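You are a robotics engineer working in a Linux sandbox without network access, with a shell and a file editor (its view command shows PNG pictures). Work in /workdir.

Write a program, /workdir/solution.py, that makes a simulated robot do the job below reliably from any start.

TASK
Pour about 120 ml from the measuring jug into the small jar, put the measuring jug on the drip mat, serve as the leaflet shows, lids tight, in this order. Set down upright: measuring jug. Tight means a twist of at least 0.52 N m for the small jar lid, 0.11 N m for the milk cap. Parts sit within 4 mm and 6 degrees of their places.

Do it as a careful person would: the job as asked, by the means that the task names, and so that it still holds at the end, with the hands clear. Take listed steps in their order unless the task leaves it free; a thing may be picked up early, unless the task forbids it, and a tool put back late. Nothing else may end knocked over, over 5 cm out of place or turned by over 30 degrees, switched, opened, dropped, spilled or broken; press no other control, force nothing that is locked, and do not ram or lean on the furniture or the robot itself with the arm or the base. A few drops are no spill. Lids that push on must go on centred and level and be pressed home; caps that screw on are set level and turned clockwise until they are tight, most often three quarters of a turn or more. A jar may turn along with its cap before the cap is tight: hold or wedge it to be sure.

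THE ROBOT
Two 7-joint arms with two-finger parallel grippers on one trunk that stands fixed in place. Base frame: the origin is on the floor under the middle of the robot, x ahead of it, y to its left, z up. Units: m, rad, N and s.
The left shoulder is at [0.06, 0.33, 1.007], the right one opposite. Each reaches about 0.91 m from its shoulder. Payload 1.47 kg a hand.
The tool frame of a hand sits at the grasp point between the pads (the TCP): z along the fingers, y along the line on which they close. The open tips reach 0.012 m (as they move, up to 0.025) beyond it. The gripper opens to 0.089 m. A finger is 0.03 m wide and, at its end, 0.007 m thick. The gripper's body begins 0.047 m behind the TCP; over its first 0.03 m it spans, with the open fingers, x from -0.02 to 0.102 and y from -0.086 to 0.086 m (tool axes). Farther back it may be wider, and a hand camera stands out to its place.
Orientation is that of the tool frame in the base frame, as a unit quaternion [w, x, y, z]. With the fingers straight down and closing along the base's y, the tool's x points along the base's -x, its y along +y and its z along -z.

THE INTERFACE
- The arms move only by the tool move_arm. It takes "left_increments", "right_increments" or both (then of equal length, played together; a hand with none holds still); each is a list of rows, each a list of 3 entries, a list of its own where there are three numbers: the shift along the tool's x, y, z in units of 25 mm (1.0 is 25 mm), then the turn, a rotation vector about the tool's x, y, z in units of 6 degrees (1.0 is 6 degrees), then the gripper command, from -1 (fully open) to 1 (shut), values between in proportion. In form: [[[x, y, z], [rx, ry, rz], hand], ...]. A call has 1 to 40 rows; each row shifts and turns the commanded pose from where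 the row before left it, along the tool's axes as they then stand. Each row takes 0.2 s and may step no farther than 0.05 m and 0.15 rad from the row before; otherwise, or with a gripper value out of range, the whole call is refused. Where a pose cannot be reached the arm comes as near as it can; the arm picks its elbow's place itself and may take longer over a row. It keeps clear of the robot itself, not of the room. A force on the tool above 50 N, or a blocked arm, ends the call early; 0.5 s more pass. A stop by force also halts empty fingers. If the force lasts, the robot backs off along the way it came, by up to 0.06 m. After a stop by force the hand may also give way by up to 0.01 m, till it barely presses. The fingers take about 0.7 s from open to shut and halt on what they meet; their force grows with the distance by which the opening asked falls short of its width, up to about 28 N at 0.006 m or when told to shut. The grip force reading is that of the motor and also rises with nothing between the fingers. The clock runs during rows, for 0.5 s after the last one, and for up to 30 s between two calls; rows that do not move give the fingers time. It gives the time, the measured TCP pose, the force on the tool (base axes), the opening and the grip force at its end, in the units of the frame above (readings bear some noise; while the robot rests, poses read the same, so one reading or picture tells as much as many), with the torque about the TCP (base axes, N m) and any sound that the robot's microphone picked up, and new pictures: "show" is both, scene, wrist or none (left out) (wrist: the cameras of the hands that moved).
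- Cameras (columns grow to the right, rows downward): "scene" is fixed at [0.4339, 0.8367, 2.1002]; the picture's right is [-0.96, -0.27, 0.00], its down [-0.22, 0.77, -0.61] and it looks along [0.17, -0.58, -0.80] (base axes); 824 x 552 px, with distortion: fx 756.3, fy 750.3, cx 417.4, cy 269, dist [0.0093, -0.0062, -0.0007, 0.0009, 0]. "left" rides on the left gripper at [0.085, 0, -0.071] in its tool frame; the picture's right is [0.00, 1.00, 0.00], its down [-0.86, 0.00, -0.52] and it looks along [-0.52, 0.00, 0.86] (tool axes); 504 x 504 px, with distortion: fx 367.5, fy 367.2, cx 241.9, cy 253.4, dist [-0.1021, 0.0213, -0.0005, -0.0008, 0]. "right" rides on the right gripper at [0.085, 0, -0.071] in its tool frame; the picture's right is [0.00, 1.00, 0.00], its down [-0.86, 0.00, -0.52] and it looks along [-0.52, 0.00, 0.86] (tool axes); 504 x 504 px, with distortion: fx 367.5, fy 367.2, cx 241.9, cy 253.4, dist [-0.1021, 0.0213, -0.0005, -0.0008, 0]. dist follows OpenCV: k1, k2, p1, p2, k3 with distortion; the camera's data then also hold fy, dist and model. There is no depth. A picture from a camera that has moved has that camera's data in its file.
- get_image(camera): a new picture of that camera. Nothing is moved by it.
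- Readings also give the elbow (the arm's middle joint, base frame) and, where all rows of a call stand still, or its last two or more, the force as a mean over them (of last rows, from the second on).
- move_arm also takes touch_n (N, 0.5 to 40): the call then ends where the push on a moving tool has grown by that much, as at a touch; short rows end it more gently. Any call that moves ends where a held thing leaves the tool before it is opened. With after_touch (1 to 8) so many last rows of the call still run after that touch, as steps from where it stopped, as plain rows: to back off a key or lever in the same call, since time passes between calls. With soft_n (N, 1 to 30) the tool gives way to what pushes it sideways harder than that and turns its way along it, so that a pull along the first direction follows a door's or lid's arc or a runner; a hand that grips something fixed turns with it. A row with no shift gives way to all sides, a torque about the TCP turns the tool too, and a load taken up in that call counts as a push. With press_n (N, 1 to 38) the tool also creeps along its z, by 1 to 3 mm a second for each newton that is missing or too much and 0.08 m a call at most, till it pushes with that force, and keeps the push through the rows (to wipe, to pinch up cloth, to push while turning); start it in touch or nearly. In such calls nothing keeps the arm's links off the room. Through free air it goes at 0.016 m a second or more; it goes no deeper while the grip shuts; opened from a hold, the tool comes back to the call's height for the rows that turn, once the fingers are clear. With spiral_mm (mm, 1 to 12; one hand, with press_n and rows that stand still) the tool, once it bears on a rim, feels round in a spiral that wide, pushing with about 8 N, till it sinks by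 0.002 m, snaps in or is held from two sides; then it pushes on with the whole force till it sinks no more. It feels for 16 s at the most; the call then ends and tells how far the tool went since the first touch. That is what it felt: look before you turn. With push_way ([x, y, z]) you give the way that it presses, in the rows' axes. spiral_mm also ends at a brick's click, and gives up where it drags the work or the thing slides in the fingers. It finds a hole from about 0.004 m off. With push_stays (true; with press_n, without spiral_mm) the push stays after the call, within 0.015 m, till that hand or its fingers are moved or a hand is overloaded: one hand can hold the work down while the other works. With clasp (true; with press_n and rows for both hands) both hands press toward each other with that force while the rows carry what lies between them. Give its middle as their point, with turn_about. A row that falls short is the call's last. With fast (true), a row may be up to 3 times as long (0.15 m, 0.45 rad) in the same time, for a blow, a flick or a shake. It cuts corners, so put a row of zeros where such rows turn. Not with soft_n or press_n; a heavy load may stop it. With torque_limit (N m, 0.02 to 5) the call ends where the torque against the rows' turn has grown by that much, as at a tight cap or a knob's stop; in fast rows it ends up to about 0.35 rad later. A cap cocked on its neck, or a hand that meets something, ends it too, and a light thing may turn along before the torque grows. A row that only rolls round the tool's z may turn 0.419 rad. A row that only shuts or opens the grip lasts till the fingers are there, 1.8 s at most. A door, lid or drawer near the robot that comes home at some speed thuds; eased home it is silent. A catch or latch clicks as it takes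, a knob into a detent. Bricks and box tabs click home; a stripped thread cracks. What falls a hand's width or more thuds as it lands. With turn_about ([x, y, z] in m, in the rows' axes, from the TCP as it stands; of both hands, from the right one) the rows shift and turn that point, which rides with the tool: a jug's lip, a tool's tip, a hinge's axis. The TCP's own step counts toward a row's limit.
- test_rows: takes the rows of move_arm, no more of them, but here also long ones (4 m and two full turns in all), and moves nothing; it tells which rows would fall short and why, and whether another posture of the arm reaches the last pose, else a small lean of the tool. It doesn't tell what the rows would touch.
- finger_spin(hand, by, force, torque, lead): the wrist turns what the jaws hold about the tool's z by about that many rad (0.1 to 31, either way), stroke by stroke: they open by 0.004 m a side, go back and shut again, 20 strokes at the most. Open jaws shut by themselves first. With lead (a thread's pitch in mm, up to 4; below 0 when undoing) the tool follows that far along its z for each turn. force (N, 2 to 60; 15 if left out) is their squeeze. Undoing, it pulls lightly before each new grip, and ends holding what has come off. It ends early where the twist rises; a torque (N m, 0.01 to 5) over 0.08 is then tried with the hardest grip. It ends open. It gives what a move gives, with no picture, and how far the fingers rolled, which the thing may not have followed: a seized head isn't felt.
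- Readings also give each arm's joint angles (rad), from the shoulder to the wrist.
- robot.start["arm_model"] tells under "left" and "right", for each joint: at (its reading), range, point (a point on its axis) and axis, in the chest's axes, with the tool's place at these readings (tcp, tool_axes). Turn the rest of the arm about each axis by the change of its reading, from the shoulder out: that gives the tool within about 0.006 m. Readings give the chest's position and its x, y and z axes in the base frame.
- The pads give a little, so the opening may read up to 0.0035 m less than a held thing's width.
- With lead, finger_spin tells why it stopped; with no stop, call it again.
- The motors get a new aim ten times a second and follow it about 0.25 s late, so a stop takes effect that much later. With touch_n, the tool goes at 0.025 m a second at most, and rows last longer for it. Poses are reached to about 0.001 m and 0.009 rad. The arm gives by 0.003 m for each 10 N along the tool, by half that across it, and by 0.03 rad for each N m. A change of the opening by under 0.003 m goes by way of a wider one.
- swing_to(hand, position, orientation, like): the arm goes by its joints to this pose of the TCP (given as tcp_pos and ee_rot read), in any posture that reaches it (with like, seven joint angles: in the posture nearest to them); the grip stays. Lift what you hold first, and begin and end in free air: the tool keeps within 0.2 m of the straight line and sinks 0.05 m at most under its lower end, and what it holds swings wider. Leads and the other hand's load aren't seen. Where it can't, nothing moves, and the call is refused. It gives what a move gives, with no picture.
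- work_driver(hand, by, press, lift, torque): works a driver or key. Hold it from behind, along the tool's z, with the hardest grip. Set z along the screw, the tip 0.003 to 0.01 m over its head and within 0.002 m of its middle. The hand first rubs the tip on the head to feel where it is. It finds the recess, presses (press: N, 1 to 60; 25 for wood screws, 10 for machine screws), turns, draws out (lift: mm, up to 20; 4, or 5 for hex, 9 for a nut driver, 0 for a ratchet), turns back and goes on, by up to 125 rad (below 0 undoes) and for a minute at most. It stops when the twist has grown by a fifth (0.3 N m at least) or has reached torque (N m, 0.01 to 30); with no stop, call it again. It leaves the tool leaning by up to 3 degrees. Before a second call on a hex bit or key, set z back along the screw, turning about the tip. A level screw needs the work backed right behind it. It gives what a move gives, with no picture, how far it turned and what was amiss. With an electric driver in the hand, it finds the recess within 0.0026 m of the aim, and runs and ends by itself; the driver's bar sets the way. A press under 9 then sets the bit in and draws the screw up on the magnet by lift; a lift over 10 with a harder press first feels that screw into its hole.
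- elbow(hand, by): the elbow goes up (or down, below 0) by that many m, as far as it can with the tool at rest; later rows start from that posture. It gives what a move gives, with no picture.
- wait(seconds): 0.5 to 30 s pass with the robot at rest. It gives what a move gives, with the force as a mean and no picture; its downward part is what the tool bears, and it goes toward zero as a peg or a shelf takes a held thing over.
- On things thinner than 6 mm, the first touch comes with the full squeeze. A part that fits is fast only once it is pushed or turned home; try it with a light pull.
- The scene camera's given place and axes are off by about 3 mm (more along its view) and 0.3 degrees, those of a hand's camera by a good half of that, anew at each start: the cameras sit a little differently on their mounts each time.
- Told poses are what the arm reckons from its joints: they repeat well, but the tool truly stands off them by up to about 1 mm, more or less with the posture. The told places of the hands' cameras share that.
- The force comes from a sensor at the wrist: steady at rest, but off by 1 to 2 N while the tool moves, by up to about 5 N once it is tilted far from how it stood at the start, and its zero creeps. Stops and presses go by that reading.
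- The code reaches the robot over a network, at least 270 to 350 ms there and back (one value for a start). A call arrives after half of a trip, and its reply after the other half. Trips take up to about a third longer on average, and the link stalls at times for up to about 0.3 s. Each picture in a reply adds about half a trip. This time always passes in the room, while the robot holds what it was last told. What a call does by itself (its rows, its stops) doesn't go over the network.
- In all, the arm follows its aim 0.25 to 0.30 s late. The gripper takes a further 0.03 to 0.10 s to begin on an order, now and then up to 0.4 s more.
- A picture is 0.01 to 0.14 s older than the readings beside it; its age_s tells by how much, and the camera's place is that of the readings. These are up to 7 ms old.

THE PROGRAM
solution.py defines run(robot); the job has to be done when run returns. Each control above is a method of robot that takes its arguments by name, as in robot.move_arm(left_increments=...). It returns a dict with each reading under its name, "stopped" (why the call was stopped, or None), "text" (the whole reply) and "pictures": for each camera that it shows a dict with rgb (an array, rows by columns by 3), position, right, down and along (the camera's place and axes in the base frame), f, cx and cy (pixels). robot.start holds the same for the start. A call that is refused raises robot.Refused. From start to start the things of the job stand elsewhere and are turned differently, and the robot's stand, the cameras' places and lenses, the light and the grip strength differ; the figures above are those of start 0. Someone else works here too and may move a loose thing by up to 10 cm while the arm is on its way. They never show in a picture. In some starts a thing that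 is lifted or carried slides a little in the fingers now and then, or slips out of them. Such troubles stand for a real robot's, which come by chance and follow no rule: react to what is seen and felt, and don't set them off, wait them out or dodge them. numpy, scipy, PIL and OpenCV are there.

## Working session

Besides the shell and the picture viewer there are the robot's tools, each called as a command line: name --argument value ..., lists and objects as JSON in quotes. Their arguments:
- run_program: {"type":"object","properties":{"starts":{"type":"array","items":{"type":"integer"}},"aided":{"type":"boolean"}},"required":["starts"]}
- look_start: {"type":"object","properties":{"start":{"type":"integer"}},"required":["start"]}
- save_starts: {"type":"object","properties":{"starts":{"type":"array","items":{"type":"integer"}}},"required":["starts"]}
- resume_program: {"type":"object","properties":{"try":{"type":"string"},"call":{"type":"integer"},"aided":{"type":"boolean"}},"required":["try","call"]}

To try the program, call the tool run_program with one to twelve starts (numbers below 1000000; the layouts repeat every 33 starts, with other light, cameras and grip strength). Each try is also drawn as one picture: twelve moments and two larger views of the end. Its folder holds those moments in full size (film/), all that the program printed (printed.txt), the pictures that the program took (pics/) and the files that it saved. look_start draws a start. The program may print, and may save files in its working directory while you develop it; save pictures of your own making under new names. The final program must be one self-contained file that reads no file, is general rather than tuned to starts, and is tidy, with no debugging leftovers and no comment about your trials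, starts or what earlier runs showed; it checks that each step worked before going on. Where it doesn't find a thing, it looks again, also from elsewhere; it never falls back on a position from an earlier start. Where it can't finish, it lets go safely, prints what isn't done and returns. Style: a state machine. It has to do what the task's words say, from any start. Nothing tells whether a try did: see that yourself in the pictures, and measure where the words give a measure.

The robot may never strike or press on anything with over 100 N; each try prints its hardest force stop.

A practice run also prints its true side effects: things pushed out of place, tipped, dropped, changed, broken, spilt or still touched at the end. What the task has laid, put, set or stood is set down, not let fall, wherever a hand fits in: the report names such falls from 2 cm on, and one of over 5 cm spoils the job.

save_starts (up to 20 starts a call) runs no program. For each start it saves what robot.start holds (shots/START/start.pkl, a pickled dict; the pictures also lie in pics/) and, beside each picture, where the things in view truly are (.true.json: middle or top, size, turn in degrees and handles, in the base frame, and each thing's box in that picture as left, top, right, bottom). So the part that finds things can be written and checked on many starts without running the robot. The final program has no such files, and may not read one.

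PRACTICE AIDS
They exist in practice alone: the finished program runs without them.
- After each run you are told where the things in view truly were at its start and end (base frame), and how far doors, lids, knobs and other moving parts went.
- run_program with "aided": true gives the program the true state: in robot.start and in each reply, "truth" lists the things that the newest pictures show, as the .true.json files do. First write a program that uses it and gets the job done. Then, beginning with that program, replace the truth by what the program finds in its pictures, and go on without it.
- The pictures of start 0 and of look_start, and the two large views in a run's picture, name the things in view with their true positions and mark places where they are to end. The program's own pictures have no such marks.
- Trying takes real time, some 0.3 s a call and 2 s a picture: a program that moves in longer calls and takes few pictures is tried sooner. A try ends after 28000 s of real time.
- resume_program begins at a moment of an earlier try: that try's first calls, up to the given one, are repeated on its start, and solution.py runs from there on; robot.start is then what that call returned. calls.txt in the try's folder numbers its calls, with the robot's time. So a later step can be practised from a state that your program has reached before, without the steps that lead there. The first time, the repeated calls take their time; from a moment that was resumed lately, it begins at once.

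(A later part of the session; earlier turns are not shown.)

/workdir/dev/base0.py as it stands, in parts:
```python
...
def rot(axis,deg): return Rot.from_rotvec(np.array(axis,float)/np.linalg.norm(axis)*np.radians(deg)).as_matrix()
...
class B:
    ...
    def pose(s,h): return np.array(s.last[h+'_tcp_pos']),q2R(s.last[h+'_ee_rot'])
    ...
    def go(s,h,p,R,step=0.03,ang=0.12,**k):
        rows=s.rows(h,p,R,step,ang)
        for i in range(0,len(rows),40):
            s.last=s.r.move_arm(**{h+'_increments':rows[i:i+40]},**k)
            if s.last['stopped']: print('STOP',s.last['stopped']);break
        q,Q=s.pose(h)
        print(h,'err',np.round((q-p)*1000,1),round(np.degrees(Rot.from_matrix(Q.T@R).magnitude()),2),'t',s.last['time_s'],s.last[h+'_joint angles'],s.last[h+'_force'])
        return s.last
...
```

run_program --starts '[0,3]'

```text
start 0: the program ran to its end; ended at 322 s after 102 calls; force stops 0; side effects: none; picture: runs/005_start0/film.png
truly, at the start (base frame, m): measuring jug middle [0.904, 0.159, 0.961], turned 118.0 degrees; small jar middle [0.503, -0.255, 0.951], turned 87.0 degrees; drip mat middle [0.656, -0.28, 0.903], turned 95.0 degrees; little milk bottle middle [0.564, 0.381, 0.937], turned -133.0 degrees; syrup vial middle [0.508, 0.216, 0.931], turned 93.0 degrees; steel straw middle [0.589, -0.051, 0.988], turned -89.0 degrees; wooden stirrer middle [0.589, -0.091, 0.983], turned -89.0 degrees; order tag middle [0.587, 0.031, 0.931], turned -89.0 degrees; small jar lid middle [0.502, -0.271, 0.998], turned 87.0 degrees; milk cap middle [0.49, -0.008, 0.907], turned 10.0 degrees; vial cork middle [0.651, 0.375, 0.91], turned -94.0 degrees; garnish holder middle [0.586, 0.113, 0.915], turned -89.0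 degrees
truly, at the end (base frame, m): measuring jug middle [0.904, 0.159, 0.961], turned 118.0 degrees; small jar middle [0.503, -0.255, 0.951], turned 87.0 degrees; drip mat middle [0.656, -0.28, 0.903], turned 95.0 degrees; little milk bottle middle [0.564, 0.381, 0.937], turned -133.0 degrees; syrup vial middle [0.508, 0.216, 0.931], turned 93.0 degrees; steel straw middle [0.589, -0.051, 0.988], turned -89.0 degrees; wooden stirrer middle [0.589, -0.091, 0.983], turned -89.0 degrees; order tag middle [0.587, 0.031, 0.931], turned -89.0 degrees; small jar lid middle [0.502, -0.271, 0.998], turned 87.0 degrees; milk cap middle [0.49, -0.008, 0.907], turned 10.0 degrees; vial cork middle [0.651, 0.375, 0.91], turned -94.0 degrees; pump collar middle [0.51, -0.15, 0.909], turned -84.0 degrees; waffle heat dial middle [0.732, -0.269, 0.964], turned to 0.0 degrees (shut 0.0, open 210.0); top counter unit drawer middle [0.652, -0.399, 0.779], slid to 0.0 (shut 0.0, open 0.475)
truly, parts that move: blender speed dial turns from 0 (shut) to 120 (open) degrees: 0 at the start, 0 to 0 on the way, 0 at the end; waffle heat dial turns from 0 (shut) to 210 (open) degrees: 0 at the start, 0 to 0 on the way, 0 at the end; frothing disc turns from 0 (shut) to 360 (open) degrees: 0 at the start, 0 to 0 on the way, 0 at the end; blender hood turns from 0 (shut) to 98 (open) degrees: -0 at the start, -0 to -0 on the way, -0 at the end; waffle iron lid turns from 0 (shut) to 86 (open) degrees: -0 at the start, -0 to -0 on the way, -0 at the end; top counter unit drawer slides from 0 (shut) to 475 (open) mm: 0 at the start, 0 to 0 on the way, 0 at the end
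[ 0.54 -0.2   0.2   1.6   0.    1.    0.  ] [0.323, -0.302, -0.024, 1.854, -0.019, 1.243, 0.038] 7.5
[ 0.08 -0.2  -0.93  1.6   0.    1.    0.  ] [0.648, -0.321, -0.281, 1.857, -0.131, 1.248, 0.124] 28.7
[ 0.57 -0.2   0.38  1.6   0.    1.    0.  ] [0.302, -0.305, -0.005, 1.859, -0.021, 1.239, 0.044] 58.4
[ 0.48 -0.2   0.34  1.6   0.    1.    0.  ] [0.262, -0.309, 0.024, 1.861, 0.002, 1.237, 0.024] 81.0
[ 0.05 -0.2   0.65  1.6   0.    1.    0.  ] [-0.222, -0.339, 0.401, 1.857, 0.169, 1.25, -0.105] 103.0
[-0.04 -0.2   0.63  1.6   0.    1.    0.  ] [-0.227, -0.339, 0.408, 1.854, 0.166, 1.251, -0.099] 130.1
[-0.906, -0.777, 0.791, 1.986, 0.705, 1.452, -0.838] [-0.021, 0.1658, 1.2421]
[-0.262, -0.497, 0.466, 2.028, 0.291, 1.241, -0.513] [-0.0289, 0.2819, 1.2872]
[ 0.3  -0.2  -0.62  1.6   0.    1.    0.  ] [0.635, -0.316, -0.271, 1.854, -0.126, 1.25, 0.122] 157.2
[ 0.77 -0.2   0.87  1.6   0.    1.    0.  ] [0.077, -0.311, 0.169, 1.859, 0.063, 1.243, -0.021] 186.1
[ 0.74 -0.2   0.04  1.6   0.    1.    0.  ] [0.503, -0.312, -0.168, 1.861, -0.08, 1.241, 0.084] 212.7
[-0.03 -0.2   0.59  1.6   0.    1.    0.  ] [-0.129, -0.325, 0.33, 1.854, 0.134, 1.25, -0.079] 232.7
[ 0.46 -0.2  -0.64  1.6   0.    1.    0.  ] [0.646, -0.318, -0.283, 1.854, -0.126, 1.248, 0.117] 257.6
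[-0.19 -0.2   0.64  1.6   0.    1.    0.  ] [-0.222, -0.333, 0.407, 1.848, 0.161, 1.258, -0.099] 283.1
[0.379, -0.86, -0.654, 2.309, 0.173, 1.122, -0.677] [-0.109, -0.4319, 1.2298]
[-0.318, -0.621, -0.232, 2.269, 0.637, 1.319, -1.072] [-0.0661, -0.3009, 1.2749]

start 3: the program ran to its end; ended at 339 s after 102 calls; force stops 0; side effects: none; picture: runs/005_start3/film.png
truly, at the start (base frame, m): measuring jug middle [0.912, 0.162, 0.961], turned 59.0 degrees; small jar middle [0.619, -0.337, 0.951], turned -88.0 degrees; drip mat middle [0.644, -0.13, 0.903], turned 169.0 degrees; little milk bottle middle [0.485, 0.264, 0.937], turned 141.0 degrees; syrup vial middle [0.642, 0.285, 0.931], turned -157.0 degrees; steel straw middle [0.58, 0.056, 0.988], turned -90.0 degrees; wooden stirrer middle [0.58, 0.016, 0.983], turned -90.0 degrees; order tag middle [0.58, 0.138, 0.931], turned -90.0 degrees; small jar lid middle [0.618, -0.321, 0.998], turned -88.0 degrees; milk cap middle [0.656, 0.41, 0.907], turned -143.0 degrees; vial cork middle [0.463, 0.11, 0.91], turned -97.0 degrees; pump collar middle [0.51, -0.05, 0.909], turned -84.0 degrees
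truly, at the end (base frame, m): measuring jug middle [0.912, 0.162, 0.961], turned 59.0 degrees; small jar middle [0.619, -0.337, 0.951], turned -88.0 degrees; drip mat middle [0.644, -0.13, 0.903], turned 169.0 degrees; little milk bottle middle [0.485, 0.264, 0.937], turned 141.0 degrees; syrup vial middle [0.642, 0.285, 0.931], turned -157.0 degrees; steel straw middle [0.58, 0.056, 0.988], turned -90.0 degrees; wooden stirrer middle [0.58, 0.016, 0.983], turned -90.0 degrees; order tag middle [0.58, 0.138, 0.931], turned -90.0 degrees; small jar lid middle [0.618, -0.321, 0.998], turned -88.0 degrees; milk cap middle [0.656, 0.41, 0.907], turned -143.0 degrees; vial cork middle [0.463, 0.11, 0.91], turned -97.0 degrees; waffle heat dial middle [0.732, -0.169, 0.964], turned to 0.0 degrees (shut 0.0, open 210.0); waffle iron lid middle [0.911, -0.268, 1.127], turned to -0.0 degrees (shut 0.0, open 86.0); pump collar middle [0.51, -0.05, 0.909], turned -84.0 degrees; waffle iron middle [0.941, -0.268, 1.04], turned -90.0 degrees; top counter unit drawer middle [0.652, -0.299, 0.779], slid to 0.0 (shut 0.0, open 0.475)
truly, parts that move: blender speed dial turns from 0 (shut) to 120 (open) degrees: 0 at the start, 0 to 0 on the way, 0 at the end; pulse key slides from 0 (shut) to 2 (open) mm: -0 at the start, -0 to -0 on the way, -0 at the end; frothing disc turns from 0 (shut) to 360 (open) degrees: 0 at the start, 0 to 0 on the way, 0 at the end; waffle heat dial turns from 0 (shut) to 210 (open) degrees: 0 at the start, 0 to 0 on the way, 0 at the end; waffle iron lid turns from 0 (shut) to 86 (open) degrees: -0 at the start, -0 to -0 on the way, -0 at the end; blender hood turns from 0 (shut) to 98 (open) degrees: -0 at the start, -0 to -0 on the way, -0 at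 the end; top counter unit drawer slides from 0 (shut) to 475 (open) mm: 0 at the start, 0 to 0 on the way, 0 at the end
[ 0.57 -0.2  -0.78  1.6   0.    1.    0.  ] [0.686, -0.326, -0.312, 1.857, -0.143, 1.248, 0.134] 7.7
[ 0.16 -0.2  -0.84  1.6   0.    1.    0.  ] [0.644, -0.318, -0.279, 1.854, -0.127, 1.251, 0.119] 37.9
[ 0.46 -0.2  -0.98  1.6   0.    1.    0.  ] [0.848, -0.344, -0.436, 1.852, -0.201, 1.258, 0.178] 67.3
[-0.01 -0.2   0.43  1.6   0.    1.    0.  ] [0.066, -0.312, 0.182, 1.859, 0.059, 1.241, -0.021] 99.2
[ 0.6  -0.2  -0.21  1.6   0.    1.    0.  ] [0.347, -0.305, -0.045, 1.857, -0.028, 1.243, 0.04] 124.2
[ 0.07 -0.2  -0.53  1.6   0.    1.    0.  ] [0.466, -0.307, -0.138, 1.855, -0.065, 1.244, 0.079] 151.3
[1.19, 0.627, -1.721, 1.452, 0.726, 1.499, -0.007] [0.1702, 0.1961, 1.249]
[0.944, 0.143, -1.023, 1.491, 0.122, 1.306, 0.347] [0.1371, 0.3012, 1.2931]
[-0.14 -0.2   0.64  1.6   0.    1.    0.  ] [-0.213, -0.337, 0.398, 1.854, 0.162, 1.253, -0.098] 184.8
[ 0.33 -0.2  -0.67  1.6   0.    1.    0.  ] [0.644, -0.319, -0.279, 1.855, -0.127, 1.251, 0.119] 207.4
[ 0.45 -0.2   0.4   1.6   0.    1.    0.  ] [0.169, -0.305, 0.101, 1.855, 0.026, 1.243, 0.002] 232.5
[-0.07 -0.2   0.01  1.6   0.    1.    0.  ] [0.169, -0.307, 0.099, 1.861, 0.03, 1.237, 0.0] 255.7
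[ 0.36 -0.2  -0.97  1.6   0.    1.    0.  ] [0.637, -0.319, -0.271, 1.854, -0.129, 1.25, 0.122] 276.8
[ 0.22 -0.2   0.55  1.6   0.    1.    0.  ] [0.021, -0.312, 0.215, 1.854, 0.08, 1.246, -0.038] 311.6
[-1.408, -0.798, 1.203, 1.826, 0.436, 0.915, 0.99] [0.0769, -0.1281, 1.2248]
[-0.702, -0.175, 0.913, 1.817, -0.538, 0.948, 1.634] [0.0722, -0.286, 1.3012]
```

```bash
ls /workdir/runs/*
```

```text
/workdir/runs/003_start0:
calls.txt
film
film.png
pics
printed.txt
solution.py

/workdir/runs/004_start11:
calls.txt
film
film.png
pics
printed.txt
solution.py

/workdir/runs/005_start0:
calls.txt
film
film.png
iklog.pkl
pics
printed.txt
solution.py

/workdir/runs/005_start3:
calls.txt
film
film.png
iklog.pkl
pics
printed.txt
solution.py
```

```bash
cd /workdir && ls -l --time-style=full-iso runs/005*/film.png runs/005*/iklog.pkl; ls -ld --time-style=full-iso runs/*; cat > dev/kin0.py <<'E'
import numpy as np
from scipy.spatial.transform import Rotation as Rot
OFF=np.array([[0,0,0],[0,0,0],[0,0,.293],[.0525,0,0],[-.0775,0,.3425],[0,0,0],[-.076,0,.097]])
def fk(h,q):
    sg=1 if h=='left' else -1
    p=np.array([.06,.33*sg,1.007]);R=np.eye(3);P=[];A=[];Rs=[]
    for i in range(7):
        p=p+R@OFF[i]; c,s=np.cos(q[i]),np.sin(q[i])
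        if i%2: a=R[:,1];R=R@np.array([[c,0,s],[0,1,0],[-s,0,c]])
        else: a=-sg*R[:,2];s*=-sg;R=R@np.array([[c,-s,0],[s,c,0],[0,0,1]])
        P.append(p);A.append(a);Rs.append(R)
    t=p+R[:,2]*.15;T=R*[-1,-1,1]
    P=np.array(P);A=np.array(A)
    return t,T,np.vstack([np.cross(A,t-P).T,A.T]),P,Rs
def err(t,T,p,R): return np.r_[p-t,Rot.from_matrix(R@T.T).as_rotvec()]
def track(h,q,path):
    q=np.array(q)
    for p,R in path:
        for _ in range(3):
            t,T,J,*_=fk(h,q); q=q+J.T@np.linalg.solve(J@J.T+1e-6*np.eye(6),err(t,T,p,R))
    return q
E
cat > tmp/k.py <<'E'
import pickle,sys;sys.path.insert(0,'dev')
from kin0 import *
np.set_printoptions(precision=3,suppress=True,linewidth=170)
for st in (0,3):
  L=pickle.load(open(f'runs/005_start{st}/iklog.pkl','rb'))
  for a,b in list(zip(L,L[1:]))[:42]:
    k,h,rows,r=b
    if k!='rows':continue
    q0=np.array(a[3][h+'_joint angles']);q1=np.array(r[h+'_joint angles'])
    p,R,*_=fk(h,q0);path=[]
    for w in rows:
        for _ in range(2):
            path.append(None)
        p1=p+R@np.array(w[0])*.025;R1=R@Rot.from_rotvec(np.radians(w[1])*6).as_matrix()
        path[-2]=((p+p1)/2,R@Rot.from_rotvec(np.radians(w[1])*3).as_matrix());path[-1]=(p1,R1);p,R=p1,R1
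    q=track(h,q0,path)
    if np.abs(rows[0][0]).sum()>0 or st==0 and abs(q1-q0).max()>.01: print(h[0],len(rows),round(r['time_s']-a[3]['time_s'],1),q1,q1-q,np.round((fk(h,q1)[0]-r[h+'_tcp_pos'])*1000,1))
E
python3 tmp/k.py
```

```text
-rw-r--r-- 1 agent agent 1324204 1970-01-01 00:00:00.000000000 +0000 runs/005_start0/film.png
-rw-r--r-- 1 agent agent  241952 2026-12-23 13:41:00.859523157 +0000 runs/005_start0/iklog.pkl
-rw-r--r-- 1 agent agent 1364758 1970-01-01 00:00:00.000000000 +0000 runs/005_start3/film.png
-rw-r--r-- 1 agent agent  246716 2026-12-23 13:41:07.907733698 +0000 runs/005_start3/iklog.pkl
drwxr-xr-x 4 agent agent 4096 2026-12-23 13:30:11.546010410 +0000 runs/003_start0
drwxr-xr-x 4 agent agent 4096 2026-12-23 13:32:42.762016788 +0000 runs/004_start11
drwxr-xr-x 4 agent agent 4096 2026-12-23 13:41:17.466038498 +0000 runs/005_start0
drwxr-xr-x 4 agent agent 4096 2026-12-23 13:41:25.682038844 +0000 runs/005_start3
l 14 3.7 [0.372 0.136 0.033 1.388 0.115 1.36  0.164] [-0.004 -0.005  0.006  0.005 -0.008 -0.004 -0.001] [-0.   0.4  0.2]
l 6 2.1 [ 0.344  0.267  0.063  1.18   0.054  1.36  -0.302] [-0.004  0.006  0.004 -0.01   0.005  0.01   0.002] [-0.3 -0.9  0.1]
l 7 2.4 [ 0.241 -0.553  0.002  2.065  0.003  1.25   0.307] [ 0.021 -0.005 -0.013  0.008 -0.013 -0.007  0.015] [-0.1 -0.4 -0.4]
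l 7 2.3 [ 0.093 -0.147  0.056  1.7    0.003  1.571  0.897] [-0.003  0.002  0.004 -0.003 -0.001  0.002 -0.002] [ 0.  -0.5 -0.6]
l 11 3.1 [ 0.103 -0.461 -0.042  2.255 -0.579  0.721  0.168] [-0.005  0.001  0.006  0.     0.007  0.003 -0.004] [-0.  -0.1  0.4]
l 8 2.5 [ 0.73  -0.222 -0.469  1.742 -0.058  1.51  -0.897] [-0.024  0.001  0.018  0.001  0.008 -0.003 -0.012] [ 0.  -0.4 -0.4]
l 19 4.7 [ 0.787  0.168 -0.237  1.225 -0.009  1.73   0.792] [-0.027 -0.     0.032 -0.002 -0.008 -0.001  0.011] [ 0.4  0.4 -0.3]
l 22 5.2 [ 0.476  0.058 -0.538  1.555  0.59   1.304 -0.918] [-0.034  0.01   0.034 -0.012 -0.002  0.009  0.001] [ 0.5  0.5 -0.9]
l 28 6.5 [ 0.75   0.061  0.003  1.546 -0.209  1.302  0.775] [-0.034 -0.003  0.037 -0.001 -0.005  0.003  0.005] [0.4 0.6 0.2]
l 11 3.3 [ 0.576 -0.466 -0.571  2.101 -0.412  0.88   0.077] [ 0.083 -0.014 -0.062 -0.003 -0.051  0.008  0.034] [0.2 0.  0.1]
l 11 3.1 [ 0.227 -0.66  -0.213  2.44   0.25   0.548  0.099] [-0.003  0.002 -0.001  0.001  0.011  0.    -0.015] [0.3 0.  0.3]
l 9 2.7 [ 0.44  -0.368 -0.269  2.089  0.176  0.813 -0.316] [-0.005  0.001  0.006 -0.002  0.002  0.001  0.004] [ 0.1 -0.3 -0.1]
l 16 4.1 [ 0.531  0.302 -0.15   1.094  0.073  1.527 -0.389] [-0.009 -0.001  0.015 -0.001 -0.006  0.002  0.002] [ 0.  -0.3  0.7]
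l 4 2.4 [ 0.475 -0.435 -0.183  2.152 -0.098  0.744 -0.405] [-0.014  0.008  0.012 -0.004  0.012  0.001 -0.01 ] [ 0.1 -0.2 -0.1]
l 5 1.9 [ 0.689 -0.677  0.     2.241 -0.082  1.077 -0.52 ] [ 0.016 -0.008 -0.01   0.006 -0.013 -0.004  0.01 ] [ 0.2 -0.2 -0. ]
l 6 2.2 [ 0.182 -0.401  0.124  1.782  0.019  1.681  0.586] [-0.004  0.003  0.004 -0.001 -0.002  0.003 -0.001] [ 0.2  0.1 -0.6]
l 8 2.5 [ 0.36  -0.326 -0.435  2.037  0.424  0.998 -0.689] [-0.006 -0.001  0.005  0.005  0.002 -0.008 -0.003] [ 0.2  0.5 -0.5]
l 8 3.2 [ 0.567  0.086 -0.332  1.545  0.59   1.093 -1.312] [-0.025  0.002  0.024 -0.006  0.     0.009  0.004] [-0.1 -0.5 -1.1]
l 14 4.5 [ 0.335 -0.096 -0.365  1.63  -0.012  1.522  0.154] [-0.034 -0.003  0.035  0.003 -0.001 -0.005  0.003] [ 0.1 -0.   0.4]
l 5 1.8 [ 0.426 -0.567 -0.077  2.143 -0.421  1.105  0.527] [ 0.049 -0.001 -0.037 -0.001 -0.024  0.007  0.013] [ 0.1  0.2 -0.3]
l 8 2.6 [-0.183 -0.239  0.141  1.834  0.508  1.18  -0.623] [ 0.005 -0.    -0.005 -0.001 -0.001 -0.002 -0.001] [0.5 0.5 0.2]
l 30 6.9 [ 0.019 -0.384  0.572  1.911  0.382  1.066 -0.469] [-0.002  0.002  0.006 -0.003 -0.006  0.001  0.01 ] [-0.1  0.1  0. ]
l 20 4.8 [-0.056 -0.024  0.407  1.543  0.056  1.545 -0.953] [ 0.02   0.003 -0.019 -0.001 -0.    -0.002 -0.006] [ 0.   0.1 -0.6]
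l 11 3.2 [-0.262 -0.737  0.267  2.414  0.513  0.642 -0.504] [-0.011 -0.003  0.009 -0.001  0.003  0.004 -0.002] [-0.2  0.2 -0.1]
l 8 2.4 [-0.445 -0.71   0.304  2.11   0.253  1.253 -0.23 ] [ 0.009  0.003 -0.004 -0.002 -0.006  0.     0.01 ] [ 0.4 -0.2 -0.1]
l 19 4.8 [ 0.613  0.056 -0.812  1.517  0.223  1.485 -1.454] [-0.037 -0.     0.036 -0.001  0.001  0.001  0.001] [ 0.1 -0.6  0.2]
l 22 5.3 [ 0.443 -1.    -0.134  2.534 -0.188  0.815 -0.518] [ 0.03   0.001 -0.017 -0.004 -0.036  0.008  0.023] [ 0.2  0.1 -0. ]
l 6 2.3 [ 0.639 -1.168 -0.38   2.543  0.08   0.983 -0.541] [ 0.015 -0.009 -0.009  0.002 -0.016 -0.001  0.014] [ 0.2 -0.2 -0.5]
l 6 2.1 [ 0.712 -0.541 -0.127  2.412  0.168  0.469 -0.257] [-0.012  0.002  0.009 -0.003  0.01   0.004 -0.007] [ 0.1  0.3 -0.7]
l 34 7.7 [-0.136 -0.579  0.005  1.957 -0.065  1.583  0.949] [ 0.    -0.011 -0.004  0.013  0.004 -0.009  0.   ] [ 0.1  0.3 -0.7]
l 14 3.7 [ 0.609 -0.405  0.162  2.025 -0.386  1.384  0.859] [-0.02  -0.003  0.016  0.002  0.001 -0.003 -0.004] [ 0.2 -0.1  0.1]
l 10 2.9 [ 0.387 -0.466  0.112  1.997 -0.281  1.405  1.62 ] [ 0.011  0.003 -0.01  -0.002 -0.001  0.004  0.003] [ 0.3  0.5 -0.7]
l 15 3.9 [ 0.857 -0.511 -0.244  2.012 -0.127  1.428 -0.065] [-0.018  0.002  0.019  0.004  0.003 -0.005 -0.001] [-0.3 -0.8 -0.3]
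l 14 3.7 [ 0.592  0.333 -0.271  1.063 -0.024  1.639  1.311] [-0.027 -0.002  0.037 -0.001 -0.011  0.001  0.006] [-0.  -0.6  0.1]
l 29 6.9 [ 1.037 -0.161  0.     1.806 -0.377  1.332  1.333] [ 0.066  0.001 -0.056 -0.002 -0.013  0.005  0.008] [-0.6 -0.4  0.1]
l 9 2.7 [ 1.03  -0.213 -0.887  1.607 -0.026  1.504 -1.103] [ 0.022 -0.01  -0.01   0.005 -0.015 -0.007  0.003] [ 0.1 -0.3 -0.2]
l 19 4.8 [ 0.618 -0.166 -0.449  1.78  -0.288  1.257  1.204] [-0.024  0.006  0.017 -0.005  0.013  0.005 -0.005] [-0.4 -0.3 -0.7]
l 10 2.8 [ 0.798 -0.529 -0.689  1.974 -0.344  1.162  0.031] [ 0.033 -0.014 -0.018 -0.001 -0.026  0.004  0.016] [-0.2  0.2  0.2]
l 39 8.7 [ 1.145  0.047 -0.604  1.587  0.154  0.918 -0.503] [-0.082  0.     0.086 -0.003 -0.009  0.     0.012] [-0.1 -0.2 -0.1]
l 18 4.5 [ 0.869 -0.326 -0.407  2.004 -0.48   0.812  1.157] [ 0.038 -0.003 -0.032 -0.001 -0.014  0.006  0.008] [ 0.1 -0.3 -1.3]
l 5 1.9 [ 0.175 -0.78  -0.248  2.349  0.4    1.018 -0.621] [ 0.004 -0.005 -0.004  0.007  0.003 -0.004 -0.006] [-0.1 -0.3 -0.4]
l 14 3.7 [ 0.529 -0.557 -0.274  2.187  0.421  0.981 -1.194] [-0.002  0.003  0.001 -0.003  0.001  0.001  0.004] [-0.2 -0.  -0.1]
l 13 3.5 [ 0.012 -0.278 -0.052  1.785  0.042  1.382  0.145] [ 0.001  0.003  0.    -0.007 -0.004  0.003 -0.001] [ 0.3 -0.3  0.4]
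l 7 2.5 [ 0.133 -0.651 -0.269  2.337  0.063  0.757 -0.572] [-0.     0.002  0.    -0.002  0.004  0.003 -0.007] [0.3 0.2 0.2]
l 23 5.5 [-0.007 -0.021  0.38   1.529 -0.005  1.6    0.976] [ 0.001  0.    -0.005  0.     0.     0.002 -0.003] [ 0.3  1.1 -0.2]
l 15 4.0 [ 0.244 -0.33   0.286  1.848  0.021  1.573  1.384] [-0.013 -0.001  0.011  0.     0.002 -0.002 -0.002] [-0.2  0.1  0.2]
l 15 3.9 [ 0.312 -0.169 -0.265  1.759  0.044  1.065 -0.846] [-0.014 -0.003  0.012  0.007  0.002 -0.005 -0.001] [ 0.2  0.7 -0.1]
l 10 3.3 [ 0.56   0.265  0.119  1.164 -0.113  1.552  0.873] [-0.013 -0.001  0.018  0.001 -0.008  0.     0.003] [0.3 0.6 0. ]
l 7 2.3 [ 0.534  0.059 -0.005  1.641 -0.757  1.154  1.401] [-0.008  0.002  0.007 -0.003  0.009  0.001 -0.005] [-0.2 -0.1 -0.2]
l 21 5.1 [ 0.649 -0.126  0.031  1.775 -0.072  0.939  0.752] [-0.016  0.004  0.017 -0.005 -0.006  0.002  0.008] [0.3 0.3 0.6]
```

```bash
cd /workdir
cat >> dev/base0.py <<'E'
import os
def R2q(R):
    q=Rot.from_matrix(R).as_quat(); return [q[3],q[0],q[1],q[2]]
def ori(yaw,tilt,roll=0): return rot([0,0,1],yaw)@rot([0,1,0],-tilt)@np.diag([1.,-1,-1])@rot([0,0,1],roll)
def T(r,n):
    for t in r.get('truth',[]):
        if t['name']==n: return t
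def brief(r,h): return ' '.join(f"{k}={r.get(h+'_'+k)}" for k in('tcp_pos','force','moment','width','grasp_force'))+f" t={r['time_s']} stop={r['stopped']} "+str({k:v for k,v in r.items() if not k.startswith(('left_','right_','chest','time_s','stopped','text','pictures','truth','scene','left','right'))})
class X(B):
    def swing(s,h,p,R,like=(0.3,-0.2,0,1.5,0,1.3,0)):
        s.last=s.r.swing_to(hand=h,position=list(map(float,p)),orientation=R2q(R),like=list(like))
    def look(s,h,t,d,yaw,tilt):
        R=ori(yaw,tilt); c=np.array(t)-R@np.array([-.516,0,.857])*d
        s.go(h,c-R@np.array([.085,0,-.071]),R,0.045,0.14); return s.r.get_image(camera=h)
    def do(s,h,rows,tag='',**k):
        s.last=s.r.move_arm(**{h+'_increments':rows},**k); print(tag,brief(s.last,h)); return s.last
    def grip(s,h,g):
        s.g[h]=g; return s.do(h,[[[0,0,0],[0,0,0],g]],'grip')
    def tr(s,*names,cam='scene'):
        r=s.r.get_image(camera=cam)
        for n in names:
            t=T(r,n); print('   TRUE',n,t and (t['centre'],t['yaw'],t['tilt']))
        return r
def startno(): return int(os.getcwd().split('start')[-1])
E
cat dev/base0.py > solution.py; cat >> solution.py <<'E'
def run(robot):
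    print(os.getcwd()); n=startno(); b=X(robot)
    if n in(11,44):
        h='right'; c=np.array(T(robot.start,'small jar lid')['centre'])
        b.swing(h,c+[0,0,.12],ori(-20,0)); robot.get_image(camera=h)
        b.go(h,c+[0,0,.012],ori(-20,0)); b.grip(h,1); robot.get_image(camera=h)
        k=dict(press_n=30,push_stays=True) if n==44 else {}
        for i in range(6):
            b.do(h,[[[0,0,0],[0,0,-.5],1]],'turn',**k)
        b.tr('small jar','small jar lid')
        b.do(h,[[[0,0,0],[0,0,-2],1]]*4,'turn',**k)
        b.tr('small jar','small jar lid')
        for i in range(3):
            b.last=robot.finger_spin(hand=h,by=-2.5,force=20,lead=-3); print('spin',brief(b.last,h),b.last[h+'_joint angles'])
            b.tr('small jar','small jar lid')
        b.grip(h,1); b.go(h,c+[0,0,.035],b.pose(h)[1]); print(brief(b.last,h)); b.tr('small jar','small jar lid')
    if n==10:
        h='left'; t=T(robot.start,'measuring jug'); c=np.array(t['centre']); a=np.radians(t['yaw']); u=np.array([np.cos(a),np.sin(a),0]); H=np.array(t['handles'][0])
        b.swing(h,[.6,.2,1.15],ori(-15,60))
        b.look(h,c,.22,-15,75); b.look(h,c,.2,-60,80)
        b.go(h,H-u*.05+[0,0,.09],ori(-20,55))
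        R=ori(t['yaw']+180,55)
        b.go(h,H-R[:,2]*.06,R); robot.get_image(camera=h)
        b.go(h,H,R); b.grip(h,1); b.tr('measuring jug',cam=h)
        b.last=robot.wait(seconds=1);print(brief(b.last,h))
        b.go(h,H+[0,0,.03],R,.01); b.tr('measuring jug',cam=h)
        for i in range(3): b.last=robot.wait(seconds=1);print(brief(b.last,h))
        b.tr('measuring jug')
        b.go(h,H+[-.03,0,.08],ori(t['yaw']+180,20)); b.tr('measuring jug',cam=h); print(brief(b.last,h))
    if n==7:
        h='left'; t=T(robot.start,'measuring jug'); c=np.array(t['centre'])
        b.swing(h,[.5,.3,1.15],ori(0,40))
        b.look(h,c,.24,0,31); b.look(h,c,.22,37,70); b.look(h,c,.2,37,95); b.look(h,c,.22,0,70); b.look(h,c,.2,-40,90)
        b.go(h,[.5,.3,1.15],ori(0,40))
        b.look(h,[.615,.08,.926],.33,0,31); b.look(h,[.615,.15,.926],.2,-30,31);b.look(h,[.615,0.02,.926],.2,-60,31)
    if n==15:
        h='left'; b.swing(h,[.4,.3,1.1],ori(0,40))
        for nm,y in (('little milk bottle',-40),('syrup vial',-70),('vial cork',-70)):
            c=np.array(T(robot.start,nm)['centre'])
            b.look(h,c,.2,y,40); b.look(h,c,.145,y,72); b.look(h,c,.2,y,40)
        b.go(h,[.4,.3,1.15],ori(0,40))
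        h='right'; b.swing(h,[.36,-.15,1.15],ori(30,40))
        b.look(h,[.5,-.03,1.0],.2,30,85);  b.look(h,[.5,.07,.94],.16,40,70); b.look(h,[.43,-.028,.91],.15,40,60)
        b.go(h,[.36,-.25,1.15],ori(0,40)); c=np.array(T(robot.start,'small jar')['centre'])
        b.look(h,c,.22,29,40); b.look(h,c,.18,29,80)
E
```

```text
(no output)
```

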